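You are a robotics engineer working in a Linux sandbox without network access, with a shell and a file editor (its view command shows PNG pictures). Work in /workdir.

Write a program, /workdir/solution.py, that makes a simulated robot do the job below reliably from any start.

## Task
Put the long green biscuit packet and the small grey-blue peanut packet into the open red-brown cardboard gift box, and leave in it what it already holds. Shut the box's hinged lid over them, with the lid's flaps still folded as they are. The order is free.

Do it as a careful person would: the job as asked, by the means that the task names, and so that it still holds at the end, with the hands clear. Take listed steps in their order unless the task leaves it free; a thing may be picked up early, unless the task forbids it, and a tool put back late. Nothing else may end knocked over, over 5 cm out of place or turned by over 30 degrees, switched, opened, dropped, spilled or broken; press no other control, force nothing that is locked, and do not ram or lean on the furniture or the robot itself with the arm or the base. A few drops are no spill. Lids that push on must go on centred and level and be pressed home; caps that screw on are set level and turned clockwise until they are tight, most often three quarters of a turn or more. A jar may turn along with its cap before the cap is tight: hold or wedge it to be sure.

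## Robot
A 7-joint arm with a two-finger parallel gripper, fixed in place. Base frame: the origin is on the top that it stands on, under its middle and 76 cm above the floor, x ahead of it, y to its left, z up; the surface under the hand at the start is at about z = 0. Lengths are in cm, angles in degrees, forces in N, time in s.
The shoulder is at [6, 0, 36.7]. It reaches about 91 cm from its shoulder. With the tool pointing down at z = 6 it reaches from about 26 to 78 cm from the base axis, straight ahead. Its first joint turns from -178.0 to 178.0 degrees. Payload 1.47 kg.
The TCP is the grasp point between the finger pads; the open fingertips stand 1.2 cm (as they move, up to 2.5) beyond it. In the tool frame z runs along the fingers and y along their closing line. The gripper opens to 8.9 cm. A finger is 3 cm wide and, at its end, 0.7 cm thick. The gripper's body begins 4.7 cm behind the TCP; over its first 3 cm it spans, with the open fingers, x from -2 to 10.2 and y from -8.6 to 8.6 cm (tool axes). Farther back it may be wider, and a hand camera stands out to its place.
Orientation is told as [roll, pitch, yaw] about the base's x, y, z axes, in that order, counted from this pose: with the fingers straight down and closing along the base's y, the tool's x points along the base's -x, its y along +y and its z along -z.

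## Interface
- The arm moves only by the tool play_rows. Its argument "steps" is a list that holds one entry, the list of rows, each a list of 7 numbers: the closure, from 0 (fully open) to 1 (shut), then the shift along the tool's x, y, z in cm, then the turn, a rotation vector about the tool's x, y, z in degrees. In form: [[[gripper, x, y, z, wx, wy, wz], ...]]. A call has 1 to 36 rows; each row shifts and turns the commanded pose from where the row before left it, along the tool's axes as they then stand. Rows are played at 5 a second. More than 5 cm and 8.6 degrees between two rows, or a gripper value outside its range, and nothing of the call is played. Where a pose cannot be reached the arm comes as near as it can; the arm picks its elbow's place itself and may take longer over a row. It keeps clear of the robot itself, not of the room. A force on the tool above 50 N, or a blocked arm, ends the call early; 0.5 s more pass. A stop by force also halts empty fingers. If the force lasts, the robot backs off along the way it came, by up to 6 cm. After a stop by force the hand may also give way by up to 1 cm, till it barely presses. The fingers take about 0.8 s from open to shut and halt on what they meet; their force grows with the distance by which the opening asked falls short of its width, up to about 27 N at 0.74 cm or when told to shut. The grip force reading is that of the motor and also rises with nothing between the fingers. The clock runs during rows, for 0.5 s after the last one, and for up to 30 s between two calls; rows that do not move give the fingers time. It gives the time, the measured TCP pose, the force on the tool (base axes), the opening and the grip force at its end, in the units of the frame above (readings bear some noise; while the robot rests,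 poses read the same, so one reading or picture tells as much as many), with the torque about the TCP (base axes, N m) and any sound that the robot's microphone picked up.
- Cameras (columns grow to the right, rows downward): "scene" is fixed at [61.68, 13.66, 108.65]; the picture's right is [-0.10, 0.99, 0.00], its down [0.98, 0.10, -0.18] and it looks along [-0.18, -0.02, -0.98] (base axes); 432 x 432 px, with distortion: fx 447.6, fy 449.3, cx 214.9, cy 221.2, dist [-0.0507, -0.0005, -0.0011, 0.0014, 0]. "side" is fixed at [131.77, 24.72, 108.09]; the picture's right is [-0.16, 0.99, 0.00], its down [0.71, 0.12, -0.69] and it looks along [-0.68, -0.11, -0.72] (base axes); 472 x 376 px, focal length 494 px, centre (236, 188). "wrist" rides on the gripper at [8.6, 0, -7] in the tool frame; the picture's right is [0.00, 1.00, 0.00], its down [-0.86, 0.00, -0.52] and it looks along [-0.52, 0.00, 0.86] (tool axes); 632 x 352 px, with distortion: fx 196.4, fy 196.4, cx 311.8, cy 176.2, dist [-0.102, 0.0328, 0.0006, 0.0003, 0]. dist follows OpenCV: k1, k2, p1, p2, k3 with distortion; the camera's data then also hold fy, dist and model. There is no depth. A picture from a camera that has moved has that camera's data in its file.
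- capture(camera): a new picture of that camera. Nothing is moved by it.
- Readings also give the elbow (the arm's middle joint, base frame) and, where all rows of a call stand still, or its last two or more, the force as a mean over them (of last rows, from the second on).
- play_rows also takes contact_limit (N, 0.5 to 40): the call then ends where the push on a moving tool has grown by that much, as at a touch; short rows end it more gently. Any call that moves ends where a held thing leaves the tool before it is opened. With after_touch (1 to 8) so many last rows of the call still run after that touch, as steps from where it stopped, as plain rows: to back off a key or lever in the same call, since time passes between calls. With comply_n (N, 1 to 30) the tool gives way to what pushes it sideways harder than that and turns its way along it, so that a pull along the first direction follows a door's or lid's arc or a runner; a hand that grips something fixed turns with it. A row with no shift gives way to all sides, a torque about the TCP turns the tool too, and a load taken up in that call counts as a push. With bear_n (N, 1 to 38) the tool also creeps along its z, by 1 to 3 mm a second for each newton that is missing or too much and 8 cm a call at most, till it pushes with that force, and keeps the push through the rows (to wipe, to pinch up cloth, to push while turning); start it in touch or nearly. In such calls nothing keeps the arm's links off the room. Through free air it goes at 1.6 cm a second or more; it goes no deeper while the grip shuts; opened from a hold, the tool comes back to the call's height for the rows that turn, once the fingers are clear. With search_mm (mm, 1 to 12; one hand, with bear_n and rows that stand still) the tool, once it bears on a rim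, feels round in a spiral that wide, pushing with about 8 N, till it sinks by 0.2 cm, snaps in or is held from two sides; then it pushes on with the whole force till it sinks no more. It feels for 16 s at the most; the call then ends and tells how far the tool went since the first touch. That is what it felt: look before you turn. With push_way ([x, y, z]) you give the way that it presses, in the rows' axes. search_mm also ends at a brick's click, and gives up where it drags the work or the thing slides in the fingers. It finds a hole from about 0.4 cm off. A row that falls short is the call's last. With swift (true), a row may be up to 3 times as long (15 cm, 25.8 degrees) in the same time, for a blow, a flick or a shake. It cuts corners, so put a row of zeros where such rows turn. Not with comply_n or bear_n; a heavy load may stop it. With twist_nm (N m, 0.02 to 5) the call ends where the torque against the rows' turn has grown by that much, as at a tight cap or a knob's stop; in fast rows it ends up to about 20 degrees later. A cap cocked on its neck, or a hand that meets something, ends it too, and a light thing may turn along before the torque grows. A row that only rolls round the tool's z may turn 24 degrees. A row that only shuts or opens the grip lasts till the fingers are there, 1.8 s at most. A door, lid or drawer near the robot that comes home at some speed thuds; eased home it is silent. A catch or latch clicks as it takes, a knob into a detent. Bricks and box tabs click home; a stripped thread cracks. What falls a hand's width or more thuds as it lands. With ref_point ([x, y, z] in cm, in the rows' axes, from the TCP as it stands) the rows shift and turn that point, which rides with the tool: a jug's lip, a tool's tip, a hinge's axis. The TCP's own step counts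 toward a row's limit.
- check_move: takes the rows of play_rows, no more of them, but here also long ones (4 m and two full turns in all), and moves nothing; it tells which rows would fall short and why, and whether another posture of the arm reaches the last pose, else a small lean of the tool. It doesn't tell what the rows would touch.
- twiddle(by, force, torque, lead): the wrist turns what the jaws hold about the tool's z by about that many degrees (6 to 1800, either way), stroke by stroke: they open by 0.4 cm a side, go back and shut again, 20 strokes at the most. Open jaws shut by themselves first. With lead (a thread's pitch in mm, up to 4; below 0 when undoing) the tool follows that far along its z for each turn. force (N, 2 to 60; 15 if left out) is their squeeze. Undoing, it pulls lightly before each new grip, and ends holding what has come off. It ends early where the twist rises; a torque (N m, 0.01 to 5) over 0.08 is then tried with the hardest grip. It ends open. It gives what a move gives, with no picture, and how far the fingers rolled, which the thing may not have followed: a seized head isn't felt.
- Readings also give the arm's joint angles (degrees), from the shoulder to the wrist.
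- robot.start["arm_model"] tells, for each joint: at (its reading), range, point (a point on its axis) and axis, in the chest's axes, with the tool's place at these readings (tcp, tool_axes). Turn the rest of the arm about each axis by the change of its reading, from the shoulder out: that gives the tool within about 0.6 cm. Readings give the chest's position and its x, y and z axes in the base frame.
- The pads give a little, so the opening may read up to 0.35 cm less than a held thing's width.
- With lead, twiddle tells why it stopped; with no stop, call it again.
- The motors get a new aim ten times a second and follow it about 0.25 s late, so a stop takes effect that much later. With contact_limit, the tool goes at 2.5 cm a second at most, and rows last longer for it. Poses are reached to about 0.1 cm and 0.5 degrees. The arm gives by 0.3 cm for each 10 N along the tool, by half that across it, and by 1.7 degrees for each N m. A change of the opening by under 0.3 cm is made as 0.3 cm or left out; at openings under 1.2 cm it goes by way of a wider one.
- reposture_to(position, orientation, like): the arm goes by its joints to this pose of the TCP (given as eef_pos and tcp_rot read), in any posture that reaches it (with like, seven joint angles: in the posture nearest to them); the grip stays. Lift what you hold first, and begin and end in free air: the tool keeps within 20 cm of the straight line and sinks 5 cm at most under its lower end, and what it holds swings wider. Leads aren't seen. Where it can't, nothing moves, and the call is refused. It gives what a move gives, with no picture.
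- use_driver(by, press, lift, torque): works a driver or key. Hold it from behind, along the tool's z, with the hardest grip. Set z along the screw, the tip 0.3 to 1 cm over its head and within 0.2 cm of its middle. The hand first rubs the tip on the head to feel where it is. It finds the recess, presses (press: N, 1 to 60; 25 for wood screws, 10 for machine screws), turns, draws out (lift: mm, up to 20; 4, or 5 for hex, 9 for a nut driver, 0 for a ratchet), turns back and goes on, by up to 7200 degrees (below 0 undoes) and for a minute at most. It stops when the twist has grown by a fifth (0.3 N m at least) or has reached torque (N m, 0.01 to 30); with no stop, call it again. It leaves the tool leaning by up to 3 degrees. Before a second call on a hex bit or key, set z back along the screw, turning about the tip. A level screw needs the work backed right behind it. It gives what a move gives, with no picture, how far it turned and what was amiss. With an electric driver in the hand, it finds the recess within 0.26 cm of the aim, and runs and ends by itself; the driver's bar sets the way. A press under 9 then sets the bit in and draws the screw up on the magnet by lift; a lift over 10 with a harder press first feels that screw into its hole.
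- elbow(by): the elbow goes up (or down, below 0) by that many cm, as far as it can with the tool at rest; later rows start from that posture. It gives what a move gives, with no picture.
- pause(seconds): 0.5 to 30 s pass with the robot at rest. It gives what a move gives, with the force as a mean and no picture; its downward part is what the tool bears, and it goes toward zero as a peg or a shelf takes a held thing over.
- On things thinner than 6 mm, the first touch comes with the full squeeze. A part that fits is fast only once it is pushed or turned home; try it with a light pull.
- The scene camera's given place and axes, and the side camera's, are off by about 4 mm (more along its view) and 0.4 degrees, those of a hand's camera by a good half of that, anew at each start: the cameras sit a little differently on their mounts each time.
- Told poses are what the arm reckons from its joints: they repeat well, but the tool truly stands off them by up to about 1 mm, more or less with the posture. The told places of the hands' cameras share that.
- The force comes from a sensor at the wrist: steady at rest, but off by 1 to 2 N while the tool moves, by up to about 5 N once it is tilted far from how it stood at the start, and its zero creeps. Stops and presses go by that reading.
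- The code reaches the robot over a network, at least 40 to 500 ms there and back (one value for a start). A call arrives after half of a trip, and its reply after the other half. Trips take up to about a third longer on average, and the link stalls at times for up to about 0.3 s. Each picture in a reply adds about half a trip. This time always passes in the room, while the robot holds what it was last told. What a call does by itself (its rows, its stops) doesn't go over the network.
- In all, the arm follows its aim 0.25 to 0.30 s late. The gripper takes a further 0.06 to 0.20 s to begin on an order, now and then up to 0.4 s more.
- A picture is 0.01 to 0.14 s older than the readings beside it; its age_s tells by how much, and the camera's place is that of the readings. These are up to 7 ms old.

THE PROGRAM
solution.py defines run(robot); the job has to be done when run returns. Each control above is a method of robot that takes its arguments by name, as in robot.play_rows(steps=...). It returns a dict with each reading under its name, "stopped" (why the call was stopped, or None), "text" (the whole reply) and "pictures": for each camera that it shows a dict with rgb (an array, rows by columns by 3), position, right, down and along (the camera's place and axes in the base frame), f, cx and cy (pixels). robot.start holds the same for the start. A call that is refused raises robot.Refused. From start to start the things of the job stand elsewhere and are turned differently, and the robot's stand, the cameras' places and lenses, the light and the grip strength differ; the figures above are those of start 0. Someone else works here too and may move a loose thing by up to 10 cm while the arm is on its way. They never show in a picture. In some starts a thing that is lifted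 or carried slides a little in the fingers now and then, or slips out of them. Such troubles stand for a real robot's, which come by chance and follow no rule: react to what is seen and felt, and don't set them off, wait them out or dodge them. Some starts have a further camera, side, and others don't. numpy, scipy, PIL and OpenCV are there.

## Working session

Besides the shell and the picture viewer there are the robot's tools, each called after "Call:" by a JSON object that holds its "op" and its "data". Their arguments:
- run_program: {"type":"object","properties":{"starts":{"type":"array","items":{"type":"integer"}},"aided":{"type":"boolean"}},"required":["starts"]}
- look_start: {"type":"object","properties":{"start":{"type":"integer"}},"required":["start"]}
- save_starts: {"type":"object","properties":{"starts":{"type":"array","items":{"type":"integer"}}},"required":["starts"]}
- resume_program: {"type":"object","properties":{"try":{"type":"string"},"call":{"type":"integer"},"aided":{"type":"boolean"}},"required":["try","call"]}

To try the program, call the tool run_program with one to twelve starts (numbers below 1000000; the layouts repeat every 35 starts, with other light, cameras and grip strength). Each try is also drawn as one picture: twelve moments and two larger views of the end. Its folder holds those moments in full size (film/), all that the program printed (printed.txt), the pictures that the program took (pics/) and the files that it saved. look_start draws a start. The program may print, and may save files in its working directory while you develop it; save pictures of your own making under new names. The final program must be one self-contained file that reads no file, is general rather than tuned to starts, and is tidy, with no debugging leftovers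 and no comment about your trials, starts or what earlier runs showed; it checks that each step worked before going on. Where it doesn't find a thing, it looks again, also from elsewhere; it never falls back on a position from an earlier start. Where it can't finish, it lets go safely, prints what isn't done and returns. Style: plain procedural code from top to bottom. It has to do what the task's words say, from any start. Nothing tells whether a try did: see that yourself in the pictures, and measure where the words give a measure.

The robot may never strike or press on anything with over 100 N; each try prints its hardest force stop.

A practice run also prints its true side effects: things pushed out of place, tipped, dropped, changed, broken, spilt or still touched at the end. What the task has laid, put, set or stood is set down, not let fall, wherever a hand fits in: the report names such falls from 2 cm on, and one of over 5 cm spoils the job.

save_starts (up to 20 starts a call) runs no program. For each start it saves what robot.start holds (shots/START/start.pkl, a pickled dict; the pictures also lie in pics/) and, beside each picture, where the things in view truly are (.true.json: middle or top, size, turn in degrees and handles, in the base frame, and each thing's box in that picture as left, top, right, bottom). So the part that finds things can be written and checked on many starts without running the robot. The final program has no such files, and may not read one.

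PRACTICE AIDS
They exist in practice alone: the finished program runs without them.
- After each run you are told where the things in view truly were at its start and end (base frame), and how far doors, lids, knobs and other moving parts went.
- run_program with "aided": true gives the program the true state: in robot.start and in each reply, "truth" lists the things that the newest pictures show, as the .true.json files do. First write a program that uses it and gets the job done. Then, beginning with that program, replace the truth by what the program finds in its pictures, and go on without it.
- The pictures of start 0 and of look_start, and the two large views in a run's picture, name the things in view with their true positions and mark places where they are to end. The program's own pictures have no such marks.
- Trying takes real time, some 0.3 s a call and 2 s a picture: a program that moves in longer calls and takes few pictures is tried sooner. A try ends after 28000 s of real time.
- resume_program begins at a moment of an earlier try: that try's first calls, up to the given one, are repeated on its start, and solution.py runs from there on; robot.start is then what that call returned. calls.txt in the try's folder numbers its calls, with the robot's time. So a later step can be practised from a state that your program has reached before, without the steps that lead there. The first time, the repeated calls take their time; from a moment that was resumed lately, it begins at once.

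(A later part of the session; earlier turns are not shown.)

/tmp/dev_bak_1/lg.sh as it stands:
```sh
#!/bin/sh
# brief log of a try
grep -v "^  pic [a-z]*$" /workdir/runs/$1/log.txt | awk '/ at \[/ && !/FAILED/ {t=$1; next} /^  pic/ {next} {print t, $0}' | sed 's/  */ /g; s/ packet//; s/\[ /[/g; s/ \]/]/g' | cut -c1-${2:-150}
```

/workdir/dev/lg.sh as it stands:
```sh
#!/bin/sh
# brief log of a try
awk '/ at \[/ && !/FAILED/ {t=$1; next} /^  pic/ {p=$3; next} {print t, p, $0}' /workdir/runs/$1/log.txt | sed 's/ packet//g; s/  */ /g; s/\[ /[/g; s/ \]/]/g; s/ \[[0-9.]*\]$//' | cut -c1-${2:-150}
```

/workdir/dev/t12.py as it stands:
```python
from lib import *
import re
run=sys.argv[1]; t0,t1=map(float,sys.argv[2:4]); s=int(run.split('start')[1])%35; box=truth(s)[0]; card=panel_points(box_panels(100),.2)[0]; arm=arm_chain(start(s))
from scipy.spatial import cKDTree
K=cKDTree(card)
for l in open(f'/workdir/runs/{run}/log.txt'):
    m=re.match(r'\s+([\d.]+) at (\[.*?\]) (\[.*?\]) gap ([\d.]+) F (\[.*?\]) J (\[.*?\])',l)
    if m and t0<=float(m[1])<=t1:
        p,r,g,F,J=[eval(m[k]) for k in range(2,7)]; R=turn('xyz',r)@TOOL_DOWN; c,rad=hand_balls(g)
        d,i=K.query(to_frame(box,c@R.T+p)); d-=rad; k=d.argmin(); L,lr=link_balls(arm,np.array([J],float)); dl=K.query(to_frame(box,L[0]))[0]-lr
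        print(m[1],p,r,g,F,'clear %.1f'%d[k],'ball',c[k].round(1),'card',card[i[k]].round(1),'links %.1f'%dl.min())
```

Call:
{"op": "run_program", "data": {"starts": [140,141,142,143,144,145,146,147,148,149,150,151]}}

```text
start 140: the program ran to its end; ended at 145 s after 79 calls; force stops 0; side effects: none; picture: runs/019_start140/film.png
truly, at the start (base frame, cm): biscuit packet middle [39.6, 3.0, 1.0], turned -84.0 degrees; gift box middle [37.4, 21.3, 3.2], turned 35.0 degrees; peanut packet middle [76.1, -1.6, 1.0], turned -102.0 degrees; box lid middle [32.4, 27.7, 13.0], turned to -10.0 degrees (shut 90.0, open -90.0); box tuck flap middle [32.5, 27.6, 19.7], turned to 102.0 degrees (shut 90.0, open 0.0); box left lid wing middle [26.5, 21.0, 13.0], turned to 88.0 degrees (shut 90.0, open 0.0); box right lid wing middle [40.7, 31.1, 13.0], turned to 88.0 degrees (shut 90.0, open 0.0); wafer bar middle [32.0, 17.4, 2.5], turned 35.0 degrees; handful of shredded paper middle [33.8, 18.8, 0.9], turned 35.0 degrees; upper blank right front tab middle [39.1, 35.9, 0.2], turned to -0.0 degrees (shut 90.0, open 0.0)
truly, at the end (base frame, cm): biscuit packet middle [40.0, 23.3, 1.0]; gift box middle [37.4, 21.3, 3.2], turned 35.0 degrees; peanut packet middle [39.9, 21.0, 2.6]; box lid middle [37.1, 21.2, 6.4], turned to 90.0 degrees (shut 90.0, open -90.0); box tuck flap middle [40.9, 15.8, 5.1], turned to 101.8 degrees (shut 90.0, open 0.0); box right lid wing middle [43.9, 26.5, 4.4], turned to 88.0 degrees (shut 90.0, open 0.0); box left lid wing middle [29.8, 16.5, 4.4], turned to 88.0 degrees (shut 90.0, open 0.0); wafer bar middle [32.0, 17.4, 2.5], turned 35.0 degrees; handful of shredded paper middle [33.8, 18.8, 0.9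], turned 35.0 degrees; lower blank right front tab middle [37.7, 35.4, 0.1], turned to -0.0 degrees (shut 90.0, open 0.0); upper blank right front tab middle [39.1, 35.9, 0.2], turned to -0.0 degrees (shut 90.0, open 0.0); upper blank front wall middle [27.4, 35.4, 0.2], turned to 0.0 degrees (shut 90.0, open 0.0); lower blank front wall middle [26.0, 35.2, 0.1], turned to 0.0 degrees (shut 90.0, open 0.0); gift with a red bow middle [69.3, 31.0, 10.0], turned 1.0 degrees; piece of tape middle [52.8, 45.9, 7.6], turned -8.0 degrees; lower blank right wall middle [37.5, 45.6, 0.1], turned to 0.0 degrees (shut 90.0, open 0.0)
truly, parts that move: box lid turns from 90 (shut) to -90 (open) degrees: -10 at the start, -10.4 to 90 on the way, 90 at the end; box tuck flap turns from 90 (shut) to 0 (open) degrees: 102 at the start, 101.8 to 102 on the way, 101.8 at the end; box left lid wing turns from 90 (shut) to 0 (open) degrees: 88 at the start, 88 to 88 on the way, 88 at the end; box right lid wing turns from 90 (shut) to 0 (open) degrees: 88 at the start, 88 to 88 on the way, 88 at the end; upper blank right front tab turns from 90 (shut) to 0 (open) degrees: -0 at the start, -0 to -0 on the way, -0 at the end; upper blank front wall turns from 90 (shut) to 0 (open) degrees: 0 at the start, 0 to 0 on the way, 0 at the end; upper blank left front tab turns from 90 (shut) to 0 (open) degrees: 0 at the start, 0 to 0 on the way, 0 at the end; lower blank right wall turns from 90 (shut) to 0 (open) degrees: 0 at the start, 0 to 0 on the way, 0 at the end
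Done: both packets are in the box and its lid is shut.
cpu 38

start 141: the program ran to its end; ended at 176 s after 86 calls; force stops 0; side effects: none; picture: runs/019_start141/film.png
truly, at the start (base frame, cm): biscuit packet middle [81.1, 5.4, 1.0], turned -150.0 degrees; gift box middle [72.8, -16.1, 3.2], turned 138.0 degrees; peanut packet middle [25.9, 6.2, 1.0], turned -21.0 degrees; box lid middle [67.7, -22.4, 13.0], turned to -10.0 degrees (shut 90.0, open -90.0); gift with a red bow middle [30.7, -31.0, 10.0], turned -179.0 degrees; gift with a pink bow middle [30.5, -50.3, 10.0], turned 179.0 degrees; box tuck flap middle [67.8, -22.3, 19.7], turned to 102.0 degrees (shut 90.0, open 0.0); maroon gift middle [30.9, -31.1, 3.2], turned 179.0 degrees; tape roll middle [46.0, -55.2, 7.8], turned to -0.0 degrees (shut 0.0, open 360.0); box right lid wing middle [62.6, -15.1, 13.0], turned to 88.0 degrees (shut 90.0, open 0.0); gift with a pink knot middle [30.7, -50.2, 3.2], turned -180.0 degrees; tape dispenser middle [46.5, -51.4, 4.5], turned 172.0 degrees; upper blank right front tab middle [60.9, -36.0, 0.2], turned to -0.0 degrees (shut 90.0, open 0.0); lower blank right front tab middle [62.3, -35.4, 0.1], turned to -0.0 degrees (shut 90.0, open 0.0); box left lid wing middle [75.6, -26.6, 13.0], turned to 88.0 degrees (shut 90.0, open 0.0)
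truly, at the end (base frame, cm): biscuit packet middle [70.2, -13.6, 1.0]; gift box middle [72.8, -16.1, 3.2], turned 138.0 degrees; peanut packet middle [70.3, -15.5, 2.5]; box lid middle [73.0, -16.4, 6.4], turned to 90.0 degrees (shut 90.0, open -90.0); box tuck flap middle [77.4, -11.5, 5.1], turned to 102.0 degrees (shut 90.0, open 0.0); box right lid wing middle [66.3, -10.9, 4.4], turned to 88.0 degrees (shut 90.0, open 0.0); box left lid wing middle [79.3, -22.4, 4.4], turned to 88.0 degrees (shut 90.0, open 0.0); wafer bar middle [77.9, -20.5, 2.5], turned 139.0 degrees; handful of shredded paper middle [76.2, -19.0, 0.9], turned 139.0 degrees; upper blank front wall middle [72.6, -35.4, 0.2], turned to 0.0 degrees (shut 90.0, open 0.0); lower blank front wall middle [74.0, -35.2, 0.1], turned to 0.0 degrees (shut 90.0, open 0.0); lower blank right front tab middle [62.3, -35.4, 0.1], turned to -0.0 degrees (shut 90.0, open 0.0); upper blank right front tab middle [60.9, -36.0, 0.2], turned to -0.0 degrees (shut 90.0, open 0.0); upper blank left front tab middle [84.2, -34.3, 0.2], turned to 0.0 degrees (shut 90.0, open 0.0); lower blank left front tab middle [85.7, -34.4, 0.1], turned to 0.0 degrees (shut 90.0, open 0.0); flat box blank middle [73.3, -45.3, 0.2], turned -176.0 degrees
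truly, parts that move: box lid turns from 90 (shut) to -90 (open) degrees: -10 at the start, -10 to 90 on the way, 90 at the end; box tuck flap turns from 90 (shut) to 0 (open) degrees: 102 at the start, 102 to 102 on the way, 102 at the end; tape roll turns from 0 (shut) to 360 (open) degrees: -0 at the start, -0 to -0 on the way, -0 at the end; box right lid wing turns from 90 (shut) to 0 (open) degrees: 88 at the start, 88 to 88 on the way, 88 at the end; upper blank right front tab turns from 90 (shut) to 0 (open) degrees: -0 at the start, -0 to -0 on the way, -0 at the end; lower blank right front tab turns from 90 (shut) to 0 (open) degrees: -0 at the start, -0 to -0 on the way, -0 at the end; box left lid wing turns from 90 (shut) to 0 (open) degrees: 88 at the start, 88 to 88 on the way, 88 at the end; upper blank front wall turns from 90 (shut) to 0 (open) degrees: 0 at the start, 0 to 0 on the way, 0 at the end
Done: both packets are in the box and its lid is shut.
cpu 47

start 142: the program ran to its end; ended at 142 s after 80 calls; force stops 0; side effects: none; picture: runs/019_start142/film.png
truly, at the start (base frame, cm): biscuit packet middle [37.4, 48.0, 1.0], turned 161.0 degrees; gift box middle [42.8, 17.5, 3.2], turned 158.0 degrees; peanut packet middle [21.1, 27.9, 1.0], turned 167.0 degrees; box lid middle [40.1, 9.9, 13.0], turned to -10.0 degrees (shut 90.0, open -90.0); box tuck flap middle [40.2, 10.0, 19.7], turned to 102.0 degrees (shut 90.0, open 0.0); box right lid wing middle [32.9, 15.1, 13.0], turned to 88.0 degrees (shut 90.0, open 0.0); box left lid wing middle [48.9, 8.4, 13.0], turned to 88.0 degrees (shut 90.0, open 0.0); wafer bar middle [49.0, 14.9, 2.5], turned 158.0 degrees; handful of shredded paper middle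 [46.9, 15.8, 0.9], turned 158.0 degrees
truly, at the end (base frame, cm): biscuit packet middle [39.6, 18.2, 1.0]; gift box middle [42.8, 17.5, 3.2], turned 158.0 degrees; peanut packet middle [40.2, 18.9, 2.8]; box lid middle [43.2, 17.3, 6.4], turned to 90.0 degrees (shut 90.0, open -90.0); box tuck flap middle [45.7, 23.3, 5.1], turned to 102.0 degrees (shut 90.0, open 0.0); box right lid wing middle [35.0, 20.2, 4.4], turned to 88.0 degrees (shut 90.0, open 0.0); box left lid wing middle [51.1, 13.6, 4.4], turned to 88.0 degrees (shut 90.0, open 0.0); wafer bar middle [49.0, 14.9, 2.5], turned 158.0 degrees; handful of shredded paper middle [46.9, 15.8, 0.9], turned 158.0 degrees; lower blank right front tab middle [54.9, 4.9, 0.1], turned to -0.0 degrees (shut 90.0, open 0.0); upper blank right front tab middle [54.3, 3.5, 0.2], turned to -0.0 degrees (shut 90.0, open 0.0); upper blank front wall middle [62.2, 12.2, 0.2], turned to 0.0 degrees (shut 90.0, open 0.0); lower blank front wall middle [63.0, 13.3, 0.1], turned to 0.0 degrees (shut 90.0, open 0.0); gift with a red bow middle [29.5, -14.3, 10.0], turned -134.0 degrees; lower blank right wall middle [62.3, -2.2, 0.1], turned to 0.0 degrees (shut 90.0, open 0.0); upper blank right wall middle [61.9, -3.3, 0.2], turned to 0.0 degrees (shut 90.0, open 0.0)
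truly, parts that move: box lid turns from 90 (shut) to -90 (open) degrees: -10 at the start, -10 to 90 on the way, 90 at the end; box tuck flap turns from 90 (shut) to 0 (open) degrees: 102 at the start, 102 to 102 on the way, 102 at the end; box right lid wing turns from 90 (shut) to 0 (open) degrees: 88 at the start, 88 to 88 on the way, 88 at the end; box left lid wing turns from 90 (shut) to 0 (open) degrees: 88 at the start, 88 to 88 on the way, 88 at the end; lower blank right front tab turns from 90 (shut) to 0 (open) degrees: -0 at the start, -0 to -0 on the way, -0 at the end; upper blank right front tab turns from 90 (shut) to 0 (open) degrees: -0 at the start, -0 to -0 on the way, -0 at the end; upper blank front wall turns from 90 (shut) to 0 (open) degrees: 0 at the start, 0 to 0 on the way, 0 at the end; lower blank front wall turns from 90 (shut) to 0 (open) degrees: 0 at the start, 0 to 0 on the way, 0 at the end
Done: both packets are in the box and its lid is shut.
cpu 40

start 143: the program ran to its end; ended at 295 s after 138 calls; force stops 0; side effects: none; picture: runs/019_start143/film.png
truly, at the start (base frame, cm): biscuit packet middle [44.8, -50.5, 1.0], turned 43.0 degrees; gift box middle [38.3, -71.6, 3.2], turned -32.0 degrees; peanut packet middle [20.4, -11.8, 1.0], turned 151.0 degrees; box lid middle [42.3, -64.5, 13.0], turned to -10.1 degrees (shut 90.0, open -90.0); gift with a red bow middle [-0.2, -43.6, 10.0], turned 136.0 degrees; box left lid wing middle [33.9, -61.5, 13.0], turned to 88.0 degrees (shut 90.0, open 0.0); box tuck flap middle [42.3, -64.5, 19.6], turned to 102.0 degrees (shut 90.0, open 0.0); maroon gift middle [-0.1, -43.8, 3.2], turned 135.0 degrees
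truly, at the end (base frame, cm): gift box middle [38.3, -71.7, 3.2], turned -32.0 degrees; peanut packet middle [39.4, -73.1, 3.0]; box lid middle [38.0, -71.4, 6.5], turned to 90.0 degrees (shut 90.0, open -90.0); box left lid wing middle [30.9, -66.4, 4.5], turned to 88.0 degrees (shut 90.0, open 0.0); box tuck flap middle [34.5, -76.9, 5.2], turned to 102.0 degrees (shut 90.0, open 0.0); box right lid wing middle [45.5, -75.7, 4.4], turned to 88.0 degrees (shut 90.0, open 0.0); lower blank front wall middle [27.5, -77.2, 0.1], turned to -0.0 degrees (shut 90.0, open 0.0); upper blank front wall middle [26.3, -76.3, 0.2], turned to -0.0 degrees (shut 90.0, open 0.0); upper blank left front tab middle [35.4, -83.8, 0.2], turned to 0.0 degrees (shut 90.0, open 0.0); lower blank left front tab middle [36.3, -84.9, 0.1], turned to 0.0 degrees (shut 90.0, open 0.0); lower blank right front tab middle [19.0, -69.0, 0.1], turned to 0.0 degrees (shut 90.0, open 0.0); upper blank right front tab middle [17.6, -68.5, 0.2], turned to 0.1 degrees (shut 90.0, open 0.0); flat box blank middle [19.8, -83.9, 0.2], turned 139.0 degrees; upper blank left wall middle [28.8, -91.6, 0.2], turned to -0.0 degrees (shut 90.0, open 0.0); lower blank left wall middle [29.5, -92.6, 0.1], turned to -0.0 degrees (shut 90.0, open 0.0); lower blank right wall middle [12.0, -76.4, 0.1], turned to 0.0 degrees (shut 90.0, open 0.0)
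truly, parts that move: box lid turns from 90 (shut) to -90 (open) degrees: -10.1 at the start, -10.2 to 90 on the way, 90 at the end; box left lid wing turns from 90 (shut) to 0 (open) degrees: 88 at the start, 88 to 88 on the way, 88 at the end; box tuck flap turns from 90 (shut) to 0 (open) degrees: 102 at the start, 102 to 102 on the way, 102 at the end; box right lid wing turns from 90 (shut) to 0 (open) degrees: 88 at the start, 88 to 88 on the way, 88 at the end; upper blank front wall turns from 90 (shut) to 0 (open) degrees: 0.1 at the start, -0.1 to 0.1 on the way, -0 at the end; lower blank front wall turns from 90 (shut) to 0 (open) degrees: -0 at the start, -0.1 to -0 on the way, -0 at the end; lower blank right front tab turns from 90 (shut) to 0 (open) degrees: 0 at the start, 0 to 0.1 on the way, 0 at the end; upper blank right front tab turns from 90 (shut) to 0 (open) degrees: -0 at the start, -0 to 0.1 on the way, 0.1 at the end
reposture refused 84.7 [ 21.89 -16.9   28.  ]
drag peanut packet 134.4 True
reposture refused 134.4 [ 25.82 -18.19  28.  ]
not held 167.6
reposture refused 175.8 [ 25.36 -18.21  28.  ]
reposture refused 183.7 [ 25.69 -16.64  28.  ]
failed move 203.4 None
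reposture refused 207.2 [ 25.36 -18.21  28.  ]
Done: both packets are in the box and its lid is shut.
cpu 118

start 144: the program ran to its end; ended at 166 s after 79 calls; force stops 0; side effects: none; picture: runs/019_start144/film.png
truly, at the start (base frame, cm): biscuit packet middle [44.5, 58.8, 1.0], turned 144.0 degrees; gift box middle [69.8, 41.5, 3.2], turned -124.0 degrees; peanut packet middle [30.6, 18.2, 1.0], turned 164.0 degrees; box lid middle [76.7, 37.3, 13.0], turned to -10.0 degrees (shut 90.0, open -90.0); gift with a red bow middle [50.7, 6.9, 10.0], turned -134.0 degrees; gift with a pink bow middle [64.2, -6.9, 10.0], turned -136.0 degrees; maroon gift middle [50.9, 6.9, 3.2], turned -135.0 degrees; gift with a pink knot middle [64.3, -6.7, 3.2], turned -134.0 degrees; tape roll middle [78.6, 0.6, 7.8], turned to -0.0 degrees (shut 0.0, open 360.0); tape dispenser middle [76.3, 3.6, 4.5], turned -142.0 degrees; handful of shredded paper middle [75.2, -22.8, 6.0], turned -126.0 degrees; handful of shredded paper middle [69.6, -23.0, 2.0], turned -134.0 degrees; box right lid wing middle [70.1, 31.3, 13.0], turned to 88.0 degrees (shut 90.0, open 0.0); handful of shredded paper middle [77.7, -15.9, 2.0], turned -135.0 degrees; handful of shredded paper middle [83.4, -15.2, 6.0], turned -149.0 degrees; handful of shredded paper middle [68.2, -31.7, 6.0], turned -142.0 degrees
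truly, at the end (base frame, cm): biscuit packet middle [68.5, 39.0, 1.0]; gift box middle [69.8, 41.6, 3.2], turned -124.0 degrees; peanut packet middle [67.2, 41.1, 2.7]; box lid middle [70.1, 41.8, 6.4], turned to 90.0 degrees (shut 90.0, open -90.0); box tuck flap middle [64.7, 45.5, 5.1], turned to 102.0 degrees (shut 90.0, open 0.0); box right lid wing middle [65.5, 34.5, 4.4], turned to 88.0 degrees (shut 90.0, open 0.0); box left lid wing middle [75.3, 48.8, 4.4], turned to 88.0 degrees (shut 90.0, open 0.0); wafer bar middle [73.6, 47.1, 2.5], turned -125.0 degrees; handful of shredded paper middle [72.3, 45.2, 0.9], turned -125.0 degrees; lower blank right front tab middle [76.1, 26.1, 0.1], turned to -0.0 degrees (shut 90.0, open 0.0); upper blank front wall middle [83.4, 33.4, 0.2], turned to 0.0 degrees (shut 90.0, open 0.0); lower blank front wall middle [84.2, 34.5, 0.1], turned to 0.0 degrees (shut 90.0, open 0.0); upper blank right front tab middle [75.5, 24.7, 0.2], turned to -0.0 degrees (shut 90.0, open 0.0); upper blank left front tab middle [90.8, 42.4, 0.2], turned to 0.0 degrees (shut 90.0, open 0.0); lower blank left front tab middle [92.0, 43.4, 0.1], turned to 0.0 degrees (shut 90.0, open 0.0); lower blank right wall middle [83.5, 19.0, 0.1], turned to 0.0 degrees (shut 90.0, open 0.0)
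truly, parts that move: box lid turns from 90 (shut) to -90 (open) degrees: -10 at the start, -10 to 90 on the way, 90 at the end; tape roll turns from 0 (shut) to 360 (open) degrees: -0 at the start, -0 to -0 on the way, -0 at the end; box right lid wing turns from 90 (shut) to 0 (open) degrees: 88 at the start, 88 to 88 on the way, 88 at the end; box tuck flap turns from 90 (shut) to 0 (open) degrees: 102 at the start, 102 to 102 on the way, 102 at the end; box left lid wing turns from 90 (shut) to 0 (open) degrees: 88 at the start, 88 to 88 on the way, 88 at the end; lower blank right front tab turns from 90 (shut) to 0 (open) degrees: -0 at the start, -0 to -0 on the way, -0 at the end; upper blank right front tab turns from 90 (shut) to 0 (open) degrees: -0 at the start, -0 to -0 on the way, -0 at the end; upper blank front wall turns from 90 (shut) to 0 (open) degrees: 0 at the start, 0 to 0 on the way, 0 at the end
Done: both packets are in the box and its lid is shut.
cpu 46

start 145: the program ran to its end; ended at 149 s after 79 calls; force stops 0; side effects: none; picture: runs/019_start145/film.png
truly, at the start (base frame, cm): biscuit packet middle [41.3, 48.9, 1.0], turned 53.0 degrees; gift box middle [43.4, 8.5, 3.2], turned -173.0 degrees; peanut packet middle [27.9, 24.3, 1.0], turned -10.0 degrees; box lid middle [44.8, 0.5, 13.0], turned to -10.0 degrees (shut 90.0, open -90.0); box tuck flap middle [44.8, 0.7, 19.7], turned to 102.0 degrees (shut 90.0, open 0.0); box right lid wing middle [35.9, 1.5, 13.0], turned to 88.0 degrees (shut 90.0, open 0.0); box left lid wing middle [53.2, 3.7, 13.0], turned to 88.0 degrees (shut 90.0, open 0.0); wafer bar middle [50.0, 9.4, 2.5], turned -173.0 degrees; handful of shredded paper middle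 [47.7, 9.1, 0.9], turned -173.0 degrees
truly, at the end (base frame, cm): biscuit packet middle [39.5, 7.8, 1.0]; gift box middle [43.4, 8.5, 3.2], turned -173.0 degrees; peanut packet middle [42.5, 8.5, 2.8]; box lid middle [43.8, 8.5, 6.4], turned to 90.0 degrees (shut 90.0, open -90.0); box tuck flap middle [43.0, 15.0, 5.1], turned to 102.0 degrees (shut 90.0, open 0.0); box right lid wing middle [35.2, 7.0, 4.4], turned to 88.0 degrees (shut 90.0, open 0.0); box left lid wing middle [52.5, 9.2, 4.4], turned to 88.0 degrees (shut 90.0, open 0.0); gift with a red bow middle [33.0, -10.8, 10.0], turned -134.0 degrees; wafer bar middle [50.1, 9.4, 2.5], turned -173.0 degrees; handful of shredded paper middle [47.8, 9.1, 0.9], turned -173.0 degrees; maroon gift middle [33.2, -10.7, 3.2], turned -135.0 degrees; upper blank right front tab middle [57.9, 7.0, 0.2], turned to -0.0 degrees (shut 90.0, open 0.0); lower blank right front tab middle [58.4, 8.4, 0.1], turned to -0.0 degrees (shut 90.0, open 0.0); tape roll middle [60.9, -17.1, 7.8], turned to -0.0 degrees (shut 0.0, open 360.0); tape dispenser middle [58.6, -14.1, 4.5], turned -142.0 degrees; gift with a pink bow middle [46.5, -24.6, 10.0], turned -136.0 degrees
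truly, parts that move: box lid turns from 90 (shut) to -90 (open) degrees: -10 at the start, -10 to 90 on the way, 90 at the end; box tuck flap turns from 90 (shut) to 0 (open) degrees: 102 at the start, 102 to 102 on the way, 102 at the end; box right lid wing turns from 90 (shut) to 0 (open) degrees: 88 at the start, 88 to 88 on the way, 88 at the end; box left lid wing turns from 90 (shut) to 0 (open) degrees: 88 at the start, 88 to 88 on the way, 88 at the end; upper blank right front tab turns from 90 (shut) to 0 (open) degrees: -0 at the start, -0 to -0 on the way, -0 at the end; lower blank right front tab turns from 90 (shut) to 0 (open) degrees: -0 at the start, -0 to -0 on the way, -0 at the end; tape roll turns from 0 (shut) to 360 (open) degrees: -0 at the start, -0 to -0 on the way, -0 at the end; upper blank front wall turns from 90 (shut) to 0 (open) degrees: 0 at the start, 0 to 0 on the way, 0 at the end
Done: both packets are in the box and its lid is shut.
cpu 42

start 146: the program ran to its end; ended at 161 s after 80 calls; force stops 0; side effects: none; picture: runs/019_start146/film.png
truly, at the start (base frame, cm): biscuit packet middle [52.8, 53.3, 1.0], turned -77.0 degrees; gift box middle [59.2, 32.1, 3.2], turned 47.0 degrees; peanut packet middle [28.9, 34.2, 1.0], turned 117.0 degrees; box lid middle [52.9, 37.2, 13.0], turned to -10.0 degrees (shut 90.0, open -90.0); gift with a red bow middle [29.5, -14.3, 10.0], turned -134.0 degrees; maroon gift middle [29.7, -14.3, 3.2], turned -135.0 degrees; gift with a pink bow middle [43.0, -28.1, 10.0], turned -136.0 degrees; box left lid wing middle [48.6, 29.5, 13.0], turned to 88.0 degrees (shut 90.0, open 0.0); tape roll middle [57.4, -20.6, 7.8], turned to -0.0 degrees (shut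 0.0, open 360.0); upper blank right front tab middle [54.3, 3.5, 0.2], turned to -0.0 degrees (shut 90.0, open 0.0)
truly, at the end (base frame, cm): biscuit packet middle [61.0, 34.5, 1.0]; gift box middle [59.2, 32.1, 3.2], turned 47.0 degrees; peanut packet middle [61.4, 34.5, 2.8]; box lid middle [58.8, 31.8, 6.4], turned to 90.0 degrees (shut 90.0, open -90.0); box tuck flap middle [63.7, 27.4, 5.1], turned to 102.0 degrees (shut 90.0, open 0.0); box left lid wing middle [52.7, 25.7, 4.4], turned to 88.0 degrees (shut 90.0, open 0.0); box right lid wing middle [64.4, 38.5, 4.4], turned to 88.0 degrees (shut 90.0, open 0.0); wafer bar middle [54.6, 27.1, 2.5], turned 47.0 degrees; handful of shredded paper middle [56.2, 28.8, 0.9], turned 47.0 degrees; upper blank left front tab middle [69.6, 21.2, 0.2], turned to 0.0 degrees (shut 90.0, open 0.0); lower blank left front tab middle [70.7, 22.1, 0.1], turned to 0.0 degrees (shut 90.0, open 0.0); lower blank front wall middle [63.0, 13.3, 0.1], turned to 0.0 degrees (shut 90.0, open 0.0); upper blank front wall middle [62.2, 12.2, 0.2], turned to 0.0 degrees (shut 90.0, open 0.0); upper blank left wall middle [77.5, 14.7, 0.2], turned to 0.0 degrees (shut 90.0, open 0.0); flat box blank middle [69.7, 5.7, 0.2], turned -131.0 degrees; lower blank right front tab middle [54.9, 4.9, 0.1], turned to -0.0 degrees (shut 90.0, open 0.0)
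truly, parts that move: box lid turns from 90 (shut) to -90 (open) degrees: -10 at the start, -10 to 90 on the way, 90 at the end; box left lid wing turns from 90 (shut) to 0 (open) degrees: 88 at the start, 88 to 88 on the way, 88 at the end; tape roll turns from 0 (shut) to 360 (open) degrees: -0 at the start, -0 to -0 on the way, -0 at the end; upper blank right front tab turns from 90 (shut) to 0 (open) degrees: -0 at the start, -0 to -0 on the way, -0 at the end; box tuck flap turns from 90 (shut) to 0 (open) degrees: 102 at the start, 102 to 102 on the way, 102 at the end; box right lid wing turns from 90 (shut) to 0 (open) degrees: 88 at the start, 88 to 88 on the way, 88 at the end; upper blank left front tab turns from 90 (shut) to 0 (open) degrees: 0 at the start, 0 to 0 on the way, 0 at the end; lower blank left front tab turns from 90 (shut) to 0 (open) degrees: 0 at the start, 0 to 0 on the way, 0 at the end
Done: both packets are in the box and its lid is shut.
cpu 43

start 147: the program ran to its end; ended at 233 s after 98 calls; force stops 0; side effects: none; picture: runs/019_start147/film.png
truly, at the start (base frame, cm): biscuit packet middle [63.4, 58.1, 1.0], turned -68.0 degrees; gift box middle [47.6, 31.8, 3.2], turned 60.0 degrees; peanut packet middle [28.4, 25.2, 1.0], turned -94.0 degrees; box lid middle [40.4, 35.5, 13.0], turned to -10.0 degrees (shut 90.0, open -90.0); box tuck flap middle [40.5, 35.5, 19.7], turned to 102.0 degrees (shut 90.0, open 0.0); box left lid wing middle [37.9, 27.0, 13.0], turned to 88.0 degrees (shut 90.0, open 0.0); box right lid wing middle [46.6, 42.0, 13.0], turned to 88.0 degrees (shut 90.0, open 0.0); wafer bar middle [44.3, 26.0, 2.5], turned 60.0 degrees; handful of shredded paper middle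 [45.4, 28.0, 0.9], turned 60.0 degrees
truly, at the end (base frame, cm): gift box middle [47.7, 31.8, 3.2], turned 60.0 degrees; peanut packet middle [48.5, 32.9, 2.7]; box lid middle [47.4, 31.5, 6.4], turned to 90.0 degrees (shut 90.0, open -90.0); box tuck flap middle [53.1, 28.2, 5.1], turned to 102.0 degrees (shut 90.0, open 0.0); box right lid wing middle [51.4, 39.2, 4.4], turned to 88.0 degrees (shut 90.0, open 0.0); box left lid wing middle [42.7, 24.2, 4.4], turned to 88.0 degrees (shut 90.0, open 0.0); lower blank front wall middle [63.0, 13.3, 0.1], turned to 0.0 degrees (shut 90.0, open 0.0); upper blank front wall middle [62.2, 12.2, 0.2], turned to 0.0 degrees (shut 90.0, open 0.0); upper blank left front tab middle [69.6, 21.2, 0.2], turned to 0.0 degrees (shut 90.0, open 0.0); lower blank left front tab middle [70.7, 22.1, 0.1], turned to 0.0 degrees (shut 90.0, open 0.0); lower blank right front tab middle [54.9, 4.9, 0.1], turned to -0.0 degrees (shut 90.0, open 0.0); upper blank right front tab middle [54.3, 3.5, 0.2], turned to -0.0 degrees (shut 90.0, open 0.0)
truly, parts that move: box lid turns from 90 (shut) to -90 (open) degrees: -10 at the start, -10 to 90 on the way, 90 at the end; box tuck flap turns from 90 (shut) to 0 (open) degrees: 102 at the start, 102 to 102 on the way, 102 at the end; box left lid wing turns from 90 (shut) to 0 (open) degrees: 88 at the start, 88 to 88 on the way, 88 at the end; box right lid wing turns from 90 (shut) to 0 (open) degrees: 88 at the start, 88 to 88 on the way, 88 at the end; lower blank front wall turns from 90 (shut) to 0 (open) degrees: 0 at the start, 0 to 0 on the way, 0 at the end; upper blank front wall turns from 90 (shut) to 0 (open) degrees: 0 at the start, 0 to 0 on the way, 0 at the end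; upper blank left front tab turns from 90 (shut) to 0 (open) degrees: 0 at the start, 0 to 0 on the way, 0 at the end; lower blank left front tab turns from 90 (shut) to 0 (open) degrees: 0 at the start, 0 to 0 on the way, 0 at the end
drag biscuit packet 77.1 True
Done: both packets are in the box and its lid is shut.
cpu 66

start 148: the program ran to its end; ended at 149 s after 80 calls; force stops 0; side effects: none; picture: runs/019_start148/film.png
truly, at the start (base frame, cm): biscuit packet middle [68.2, -9.4, 1.0], turned -72.0 degrees; gift box middle [44.7, -11.5, 3.2], turned -44.0 degrees; peanut packet middle [24.1, 5.7, 1.0], turned 103.0 degrees; box lid middle [50.0, -5.4, 13.0], turned to -10.0 degrees (shut 90.0, open -90.0); box tuck flap middle [49.9, -5.5, 19.7], turned to 102.0 degrees (shut 90.0, open 0.0); box right lid wing middle [54.9, -12.9, 13.0], turned to 88.0 degrees (shut 90.0, open 0.0); box left lid wing middle [42.3, -0.8, 13.0], turned to 88.0 degrees (shut 90.0, open 0.0); piece of tape middle [27.2, -45.9, 7.6], turned 172.0 degrees; upper blank right front tab middle [40.9, -36.0, 0.2], turned to -0.0 degrees (shut 90.0, open 0.0); lower blank right front tab middle [42.3, -35.4, 0.1], turned to -0.0 degrees (shut 90.0, open 0.0); gift with a red bow middle [10.7, -31.0, 10.0], turned -179.0 degrees
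truly, at the end (base frame, cm): biscuit packet middle [47.1, -13.6, 1.0]; gift box middle [44.7, -11.5, 3.2], turned -44.0 degrees; peanut packet middle [45.3, -13.7, 2.7]; box lid middle [44.5, -11.2, 6.4], turned to 90.0 degrees (shut 90.0, open -90.0); box tuck flap middle [39.8, -16.0, 5.1], turned to 94.0 degrees (shut 90.0, open 0.0); box left lid wing middle [38.4, -4.9, 4.4], turned to 88.0 degrees (shut 90.0, open 0.0); box right lid wing middle [51.0, -16.9, 4.4], turned to 88.0 degrees (shut 90.0, open 0.0); wafer bar middle [39.8, -6.9, 2.5], turned -44.0 degrees; handful of shredded paper middle [41.5, -8.5, 0.9], turned -44.0 degrees; lower blank right front tab middle [42.3, -35.4, 0.1], turned to -0.0 degrees (shut 90.0, open 0.0); upper blank right front tab middle [40.9, -36.0, 0.2], turned to -0.0 degrees (shut 90.0, open 0.0); upper blank front wall middle [52.6, -35.4, 0.2], turned to 0.0 degrees (shut 90.0, open 0.0); lower blank front wall middle [54.0, -35.2, 0.1], turned to 0.0 degrees (shut 90.0, open 0.0); gift with a red bow middle [10.7, -31.0, 10.0], turned -179.0 degrees; piece of tape middle [27.2, -45.9, 7.6], turned 172.0 degrees; upper blank left front tab middle [64.2, -34.3, 0.2], turned to 0.0 degrees (shut 90.0, open 0.0)
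truly, parts that move: box lid turns from 90 (shut) to -90 (open) degrees: -10 at the start, -10.1 to 90 on the way, 90 at the end; box tuck flap turns from 90 (shut) to 0 (open) degrees: 102 at the start, 93.5 to 102 on the way, 94 at the end; box right lid wing turns from 90 (shut) to 0 (open) degrees: 88 at the start, 88 to 88 on the way, 88 at the end; box left lid wing turns from 90 (shut) to 0 (open) degrees: 88 at the start, 88 to 88 on the way, 88 at the end; upper blank right front tab turns from 90 (shut) to 0 (open) degrees: -0 at the start, -0 to -0 on the way, -0 at the end; lower blank right front tab turns from 90 (shut) to 0 (open) degrees: -0 at the start, -0 to -0 on the way, -0 at the end; upper blank front wall turns from 90 (shut) to 0 (open) degrees: 0 at the start, 0 to 0 on the way, 0 at the end; lower blank front wall turns from 90 (shut) to 0 (open) degrees: 0 at the start, 0 to 0 on the way, 0 at the end
Done: both packets are in the box and its lid is shut.
cpu 39

start 149: the program ran to its end; ended at 208 s after 103 calls; force stops 0; side effects: none; picture: runs/019_start149/film.png
truly, at the start (base frame, cm): biscuit packet middle [80.2, 9.2, 1.0], turned -135.0 degrees; gift box middle [45.9, -12.8, 3.2], turned 76.0 degrees; peanut packet middle [22.3, -7.1, 1.0], turned -24.0 degrees; box lid middle [37.9, -11.3, 13.0], turned to -10.0 degrees (shut 90.0, open -90.0); box right lid wing middle [42.0, -3.3, 13.0], turned to 88.0 degrees (shut 90.0, open 0.0); box tuck flap middle [38.1, -11.3, 19.7], turned to 102.0 degrees (shut 90.0, open 0.0); box left lid wing middle [37.9, -20.2, 13.0], turned to 88.0 degrees (shut 90.0, open 0.0)
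truly, at the end (base frame, cm): biscuit packet middle [47.0, -9.6, 1.0]; gift box middle [45.9, -12.8, 3.2], turned 76.0 degrees; peanut packet middle [45.4, -10.5, 2.6]; box lid middle [45.7, -13.2, 6.4], turned to 90.0 degrees (shut 90.0, open -90.0); box tuck flap middle [52.1, -14.7, 5.1], turned to 102.0 degrees (shut 90.0, open 0.0); box left lid wing middle [43.3, -21.5, 4.4], turned to 88.0 degrees (shut 90.0, open 0.0); box right lid wing middle [47.4, -4.7, 4.4], turned to 88.0 degrees (shut 90.0, open 0.0); wafer bar middle [44.3, -19.4, 2.5], turned 77.0 degrees; handful of shredded paper middle [44.8, -17.1, 0.9], turned 77.0 degrees; gift with a red bow middle [20.7, -31.0, 10.0], turned -179.0 degrees; upper blank right front tab middle [50.9, -35.9, 0.2], turned to -0.0 degrees (shut 90.0, open 0.0); lower blank right front tab middle [52.3, -35.4, 0.1], turned to -0.0 degrees (shut 90.0, open 0.0); maroon gift middle [20.9, -31.1, 3.2], turned 180.0 degrees; piece of tape middle [37.2, -45.9, 7.6], turned 172.0 degrees; upper blank front wall middle [62.6, -35.4, 0.2], turned to 0.0 degrees (shut 90.0, open 0.0); lower blank front wall middle [64.0, -35.2, 0.1], turned to 0.0 degrees (shut 90.0, open 0.0)
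truly, parts that move: box lid turns from 90 (shut) to -90 (open) degrees: -10 at the start, -10 to 90 on the way, 90 at the end; box right lid wing turns from 90 (shut) to 0 (open) degrees: 88 at the start, 88 to 88 on the way, 88 at the end; box tuck flap turns from 90 (shut) to 0 (open) degrees: 102 at the start, 102 to 102 on the way, 102 at the end; box left lid wing turns from 90 (shut) to 0 (open) degrees: 88 at the start, 88 to 88 on the way, 88 at the end; upper blank right front tab turns from 90 (shut) to 0 (open) degrees: -0 at the start, -0 to -0 on the way, -0 at the end; lower blank right front tab turns from 90 (shut) to 0 (open) degrees: -0 at the start, -0 to -0 on the way, -0 at the end; upper blank front wall turns from 90 (shut) to 0 (open) degrees: 0 at the start, 0 to 0 on the way, 0 at the end; lower blank front wall turns from 90 (shut) to 0 (open) degrees: 0 at the start, 0 to 0 on the way, 0 at the end
reposture refused 85.3 [ 25.47 -12.29  28.  ]
drag peanut packet 123.3 True
reposture refused 123.3 [27.85 -8.3  28.  ]
reposture refused 133.1 [25.54 -5.23 28.  ]
Done: both packets are in the box and its lid is shut.
cpu 54

start 150: the program ran to its end; ended at 197 s after 84 calls; force stops 0; side effects: none; picture: runs/019_start150/film.png
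truly, at the start (base frame, cm): biscuit packet middle [79.0, 7.4, 1.0], turned 6.0 degrees; gift box middle [66.0, -20.8, 3.2], turned -73.0 degrees; peanut packet middle [30.5, 4.4, 1.0], turned -71.0 degrees; box lid middle [73.6, -18.1, 13.0], turned to -10.0 degrees (shut 90.0, open -90.0)
truly, at the end (base frame, cm): biscuit packet middle [66.5, -24.5, 1.0]; gift box middle [66.0, -20.8, 3.2], turned -73.0 degrees; peanut packet middle [67.1, -21.4, 2.7]; box lid middle [66.0, -20.4, 6.4], turned to 90.0 degrees (shut 90.0, open -90.0); box tuck flap middle [59.7, -22.3, 5.1], turned to 102.0 degrees (shut 90.0, open 0.0); box left lid wing middle [63.9, -12.0, 4.4], turned to 88.0 degrees (shut 90.0, open 0.0); box right lid wing middle [68.9, -28.6, 4.4], turned to 88.0 degrees (shut 90.0, open 0.0); wafer bar middle [64.1, -14.4, 2.5], turned -73.0 degrees; handful of shredded paper middle [64.7, -16.6, 0.9], turned -73.0 degrees; lower blank right front tab middle [62.3, -35.4, 0.1], turned to -0.0 degrees (shut 90.0, open 0.0); upper blank right front tab middle [60.9, -36.0, 0.2], turned to -0.0 degrees (shut 90.0, open 0.0); upper blank front wall middle [72.6, -35.4, 0.2], turned to 0.0 degrees (shut 90.0, open 0.0); lower blank front wall middle [74.0, -35.2, 0.1], turned to 0.0 degrees (shut 90.0, open 0.0); piece of tape middle [47.2, -45.9, 7.6], turned 172.0 degrees; lower blank right wall middle [62.5, -45.6, 0.1], turned to 0.0 degrees (shut 90.0, open 0.0); gift with a red bow middle [30.7, -31.0, 10.0], turned -179.0 degrees
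truly, parts that move: box lid turns from 90 (shut) to -90 (open) degrees: -10 at the start, -10 to 90 on the way, 90 at the end; box tuck flap turns from 90 (shut) to 0 (open) degrees: 102 at the start, 102 to 102 on the way, 102 at the end; box right lid wing turns from 90 (shut) to 0 (open) degrees: 88 at the start, 88 to 88 on the way, 88 at the end; box left lid wing turns from 90 (shut) to 0 (open) degrees: 88 at the start, 88 to 88 on the way, 88 at the end; lower blank right front tab turns from 90 (shut) to 0 (open) degrees: -0 at the start, -0 to -0 on the way, -0 at the end; upper blank right front tab turns from 90 (shut) to 0 (open) degrees: -0 at the start, -0 to -0 on the way, -0 at the end; upper blank front wall turns from 90 (shut) to 0 (open) degrees: 0 at the start, 0 to 0 on the way, 0 at the end; lower blank front wall turns from 90 (shut) to 0 (open) degrees: 0 at the start, 0 to 0 on the way, 0 at the end
Done: both packets are in the box and its lid is shut.
cpu 44

start 151: the program ran to its end; ended at 188 s after 79 calls; force stops 0; side effects: none; picture: runs/019_start151/film.png
truly, at the start (base frame, cm): biscuit packet middle [41.8, 45.6, 1.0], turned 142.0 degrees; gift box middle [39.9, 9.2, 3.2], turned -42.0 degrees; peanut packet middle [20.3, 26.0, 1.0], turned -29.0 degrees; box lid middle [45.0, 15.5, 13.0], turned to -10.0 degrees (shut 90.0, open -90.0); box tuck flap middle [44.9, 15.4, 19.7], turned to 102.0 degrees (shut 90.0, open 0.0); box right lid wing middle [50.1, 8.1, 13.0], turned to 88.0 degrees (shut 90.0, open 0.0); box left lid wing middle [37.2, 19.8, 13.0], turned to 88.0 degrees (shut 90.0, open 0.0); wafer bar middle [34.9, 13.7, 2.5], turned -42.0 degrees; gift with a red bow middle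 [29.5, -14.3, 10.0], turned -134.0 degrees; handful of shredded paper middle [36.6, 12.2, 0.9], turned -42.0 degrees; upper blank right front tab middle [54.3, 3.5, 0.2], turned to -0.0 degrees (shut 90.0, open 0.0)
truly, at the end (base frame, cm): biscuit packet middle [42.4, 7.0, 1.0]; gift box middle [39.9, 9.2, 3.2], turned -42.0 degrees; peanut packet middle [39.2, 6.5, 2.5]; box lid middle [39.7, 9.5, 6.4], turned to 90.0 degrees (shut 90.0, open -90.0); box tuck flap middle [35.3, 4.7, 5.1], turned to 102.1 degrees (shut 90.0, open 0.0); box right lid wing middle [46.3, 4.0, 4.4], turned to 88.0 degrees (shut 90.0, open 0.0); box left lid wing middle [33.5, 15.7, 4.4], turned to 88.0 degrees (shut 90.0, open 0.0); wafer bar middle [34.9, 13.7, 2.5], turned -43.0 degrees; handful of shredded paper middle [36.6, 12.2, 0.9], turned -43.0 degrees; gift with a red bow middle [29.5, -14.3, 10.0], turned -134.0 degrees; maroon gift middle [29.7, -14.3, 3.2], turned -135.0 degrees; upper blank right front tab middle [54.3, 3.5, 0.2], turned to -0.0 degrees (shut 90.0, open 0.0); lower blank right front tab middle [54.9, 4.9, 0.1], turned to -0.0 degrees (shut 90.0, open 0.0); upper blank front wall middle [62.2, 12.2, 0.2], turned to 0.0 degrees (shut 90.0, open 0.0); tape dispenser middle [55.1, -17.6, 4.5], turned -142.0 degrees; upper blank right wall middle [61.9, -3.3, 0.2], turned to 0.0 degrees (shut 90.0, open 0.0)
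truly, parts that move: box lid turns from 90 (shut) to -90 (open) degrees: -10 at the start, -10.1 to 90 on the way, 90 at the end; box tuck flap turns from 90 (shut) to 0 (open) degrees: 102 at the start, 102 to 102.1 on the way, 102.1 at the end; box right lid wing turns from 90 (shut) to 0 (open) degrees: 88 at the start, 88 to 88 on the way, 88 at the end; box left lid wing turns from 90 (shut) to 0 (open) degrees: 88 at the start, 88 to 88 on the way, 88 at the end; upper blank right front tab turns from 90 (shut) to 0 (open) degrees: -0 at the start, -0 to -0 on the way, -0 at the end; tape roll turns from 0 (shut) to 360 (open) degrees: -0 at the start, -0 to -0 on the way, -0 at the end; upper blank right wall turns from 90 (shut) to 0 (open) degrees: 0 at the start, 0 to 0 on the way, 0 at the end; lower blank right wall turns from 90 (shut) to 0 (open) degrees: 0 at the start, 0 to 0 on the way, 0 at the end
Done: both packets are in the box and its lid is shut.
cpu 43
```

```bash
cd /workdir/dev && python3 t12.py 019_start148 0 150 | awk '{for(i=1;i<=NF;i++) if($i=="clear" && $(i+1)<4.5) print}' | cut -c1-200; ./lg.sh 019_start148 | grep "plan_\|fit_box_and"; python3 t12.py 019_start140 0 150 | awk '{for(i=1;i<=NF;i++) if($i=="clear" && $(i+1)<4.5) print}' | cut -c1-200;  ./lg.sh 019_start140 | grep "plan_\|fit_box_and"
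```

```text
36.3 [68.25, -9.37, 7.96] [0.9, 10.5, 21.9] 7.28 [0.2, 0.2, 0.1] clear 2.8 ball [ 9.1  0.  -7.5] card [ 8.7  8.8 17.3] links 11.2
38.1 [67.98, -9.5, 4.83] [0.9, 10.5, 21.9] 7.28 [0.4, 0.3, 0.5] clear 2.8 ball [ 9.1  0.  -7.5] card [ 8.7  8.2 14.2] links 8.5
40.5 [68.03, -9.42, 2.29] [0.8, 10.5, 21.9] 7.28 [0.1, 0.1, 0.2] clear 3.1 ball [ 9.1  0.  -7.5] card [ 8.7  7.8 11.9] links 6.4
48.9 [68.14, -9.39, 2.91] [0.9, 10.5, 21.8] 3.25 [-0.3, 0.4, 0.6] clear 3.1 ball [ 9.1  0.  -7.5] card [ 8.7  7.9 12.5] links 7.3
51.3 [68.32, -9.33, 11.21] [0.8, 10.5, 21.8] 3.25 [0.2, 0.0, 0.2] clear 2.7 ball [ 9.1  0.  -7.5] card [ 8.7  9.2 19.5] links 13.5
62.0 [46.75, -13.92, 8.39] [0.6, 0.7, 45.3] 3.25 [0.1, 0.4, -0.2] clear 1.2 ball [ -4.    0.  -10.3] card [ 3.7  6.8 19.5] links 11.0
65.0 [46.74, -13.97, 4.46] [0.6, 0.7, 45.3] 3.25 [0.0, 0.1, 0.3] clear 1.4 ball [-0.8 -3.5 -2.9] card [8.9 0.4 6.2] links 7.4
66.5 [46.73, -13.97, 4.46] [0.6, 0.7, 45.3] 6.23 [0.1, 0.2, 0.5] clear 0.6 ball [-0.8 -4.2 -2.5] card [8.9 0.4 6.2] links 7.4
68.3 [46.66, -13.96, 9.47] [0.6, 0.7, 45.3] 6.23 [0.2, 0.4, 0.2] clear 1.1 ball [ -4.    0.  -10.3] card [ 3.7  6.8 19.5] links 12.1
115.3 [45.31, -13.94, 8.98] [-1.5, -6.8, 136.0] 3.36 [0.1, 0.4, 0.3] clear 2.6 ball [ 0.  -6.3 -4.5] card [ 3.1  8.  13. ] links 11.9
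118.3 [45.38, -13.88, 4.98] [-1.5, -6.7, 135.9] 3.36 [0.0, 0.4, 0.0] clear 1.8 ball [ 0.8  3.5 -2.9] card [ 3.7 -6.8  6.2] links 7.7
119.9 [45.37, -13.88, 4.99] [-1.5, -6.7, 135.9] 7.17 [-0.1, 0.5, 0.7] clear 0.7 ball [ 0.  -7.8 -5.9] card [ 3.3  7.6 10.7] links 7.7
121.7 [45.32, -13.8, 9.93] [-1.5, -6.7, 135.9] 7.17 [-0.5, 0.5, 0.4] clear 1.5 ball [ 0.  -7.8 -5.9] card [ 3.1  8.5 15.6] links 12.7
133.9 [53.22, -2.59, 19.0] [-3.9, -1.7, -135.5] 0.0 [0.0, 0.4, 0.2] clear 1.5 ball [-1.1  0.6 -0.6] card [ 0.9  9.2 19.5] links 20.1
144.0 [41.78, -14.29, 8.97] [-3.9, -1.6, -135.5] 0.0 [-0.1, 0.5, 1.5] clear 1.4 ball [ 9.1  0.  -7.5] card [ 0.9  8.5 15.6] links 13.6
145.4 [41.76, -14.29, 10.98] [-3.8, -1.7, -135.5] 0.0 [0.0, 0.4, 0.2] clear 0.2 ball [ 9.1  0.  -7.5] card [ 1.1  6.8 19.5] links 14.7
15.2 #6 fit_box_and_lid ([44.7 -11.5 316. 100.]) -> ([44.47 -11.2 315.65 100.] 0.90)
25.3 #11 plan_transfer (biscuit [68.15 -9.4 290. 1.3]) -> ([182.04 10.44 0.76 0.16 3.56 -0.08 2.5 -89.31 0.57 0.22] 1.03)
53.7 #15 plan_place (biscuit <15>) -> ([3.56 0.01 2.4 -90.5 0.6 0.55] 0.73)
83.0 #24 plan_transfer (peanut [24. 5.7 102. 1.3]) -> ([183.49 -4.02 0.81 0.33 3.15 0.16 3.3 -89.28 -6.25 3.22] 2.31)
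106.2 #28 plan_place (peanut <15>) -> ([2.35 -1.29 3.2 0.28 -6.67 -1.72] 1.41)
125.3 #32 plan_lid () -> ([0.06 11. 88.88 -1.61 -3.83] 0.00)
39.7 [39.55, 3.02, 4.69] [0.1, -11.0, -173.6] 7.28 [-0.2, -0.3, 0.2] clear 4.1 ball [-0.8 -6.2 -4.3] card [-5.3 -6.8  6.2] links 17.8
42.1 [39.55, 3.02, 2.22] [0.1, -11.0, -173.6] 7.28 [0.0, -0.3, -0.1] clear 2.9 ball [ 0.  -7.8 -5.9] card [-3.7 -6.8  6.2] links 16.2
46.0 [39.63, 3.03, 2.86] [0.0, -11.2, -174.0] 3.13 [0.2, -0.4, -0.1] clear 3.9 ball [ 0.  -6.2 -4.5] card [-4.5 -6.8  6.2] links 16.6
59.0 [39.9, 23.06, 8.54] [-0.2, -14.6, 125.8] 3.13 [0.2, -0.4, -0.2] clear 2.8 ball [-0.8 -4.2 -3.6] card [ 8.7  3.2 11.5] links 11.2
62.0 [40.03, 23.13, 4.6] [-0.3, -14.6, 125.8] 3.13 [-0.1, -0.2, 0.0] clear 1.4 ball [ 0.8 -4.2 -3.6] card [ 8.9 -1.6  6.2] links 8.3
63.5 [40.02, 23.13, 4.6] [-0.3, -14.6, 125.8] 6.2 [-0.1, -0.1, 0.2] clear 0.6 ball [ 0.8 -4.2 -2.5] card [ 8.9 -1.4  6.2] links 8.3
65.3 [39.96, 23.13, 9.59] [-0.3, -14.5, 125.8] 6.2 [0.1, -0.3, -0.1] clear 2.0 ball [ 1.1 -3.5  1.7] card [ 8.9 -0.6  6.2] links 12.5
111.6 [40.01, 21.61, 8.95] [-2.1, -5.0, -144.1] 3.32 [0.1, -0.6, -0.5] clear 2.6 ball [ 0.  -6.3 -4.5] card [ 3.1  8.  13. ] links 11.7
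114.6 [40.06, 21.69, 4.98] [-2.1, -5.0, -144.1] 3.32 [-0.3, -0.5, -0.3] clear 1.8 ball [ 0.8  3.5 -2.9] card [ 3.9 -6.8  6.2] links 8.0
116.2 [40.06, 21.69, 4.98] [-2.1, -5.0, -144.1] 7.25 [-0.5, -0.6, 0.0] clear 0.7 ball [ 0.  -7.8 -5.9] card [ 3.3  7.7 10.9] links 8.0
118.0 [39.98, 21.72, 9.99] [-2.1, -5.0, -144.1] 7.25 [-0.1, -0.7, -0.2] clear 1.5 ball [ 0.  -7.8 -5.9] card [ 3.1  8.5 15.8] links 12.3
130.2 [30.11, 31.28, 19.03] [-4.3, 0.7, -52.9] 0.0 [0.0, -0.7, -0.2] clear 1.5 ball [-1.1 -0.6 -0.6] card [-0.3  9.2 19.5] links 19.5
140.4 [39.74, 17.98, 8.91] [-4.3, 0.7, -52.9] 0.0 [-0.4, -0.8, 1.5] clear 1.4 ball [-1.1 -0.4  2.1] card [-0.1 -6.8  6.2] links 11.7
141.9 [39.74, 17.98, 10.88] [-4.2, 0.7, -52.9] 0.0 [-0.3, -0.8, -0.1] clear 0.3 ball [ 9.1  0.  -7.5] card [ 0.7  6.8 19.5] links 12.9
19.9 #6 fit_box_and_lid ([37.1 21.3 34. 100.]) -> ([37.1 21.15 35.9 100.] 0.89)
30.1 #11 plan_transfer (biscuit [39.7 3.1 276. 1.3]) -> ([0.1 -11.19 0.14 0.44 3.4 -0.01 2.68 -90.92 -12.93 0.88] 1.19)
50.7 #15 plan_place (biscuit <15>) -> ([3.52 -0.04 2.64 -90. -14.52 -0.23] 0.81)
79.0 #24 plan_transfer (peanut [76.15 -1.4 258. 1.3]) -> ([-1.13 1.4 0.38 0.23 1.46 0.4 3.53 -99.85 -4.24 8.73] 1.78)
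100.7 #27 plan_place (peanut <15>) -> ([2.49 -1.25 3.27 0.12 -4.88 -1.93] 1.58)
121.6 #31 plan_lid () -> ([0.09 11.01 91.12 0.57 -4.25] 0.00)
```

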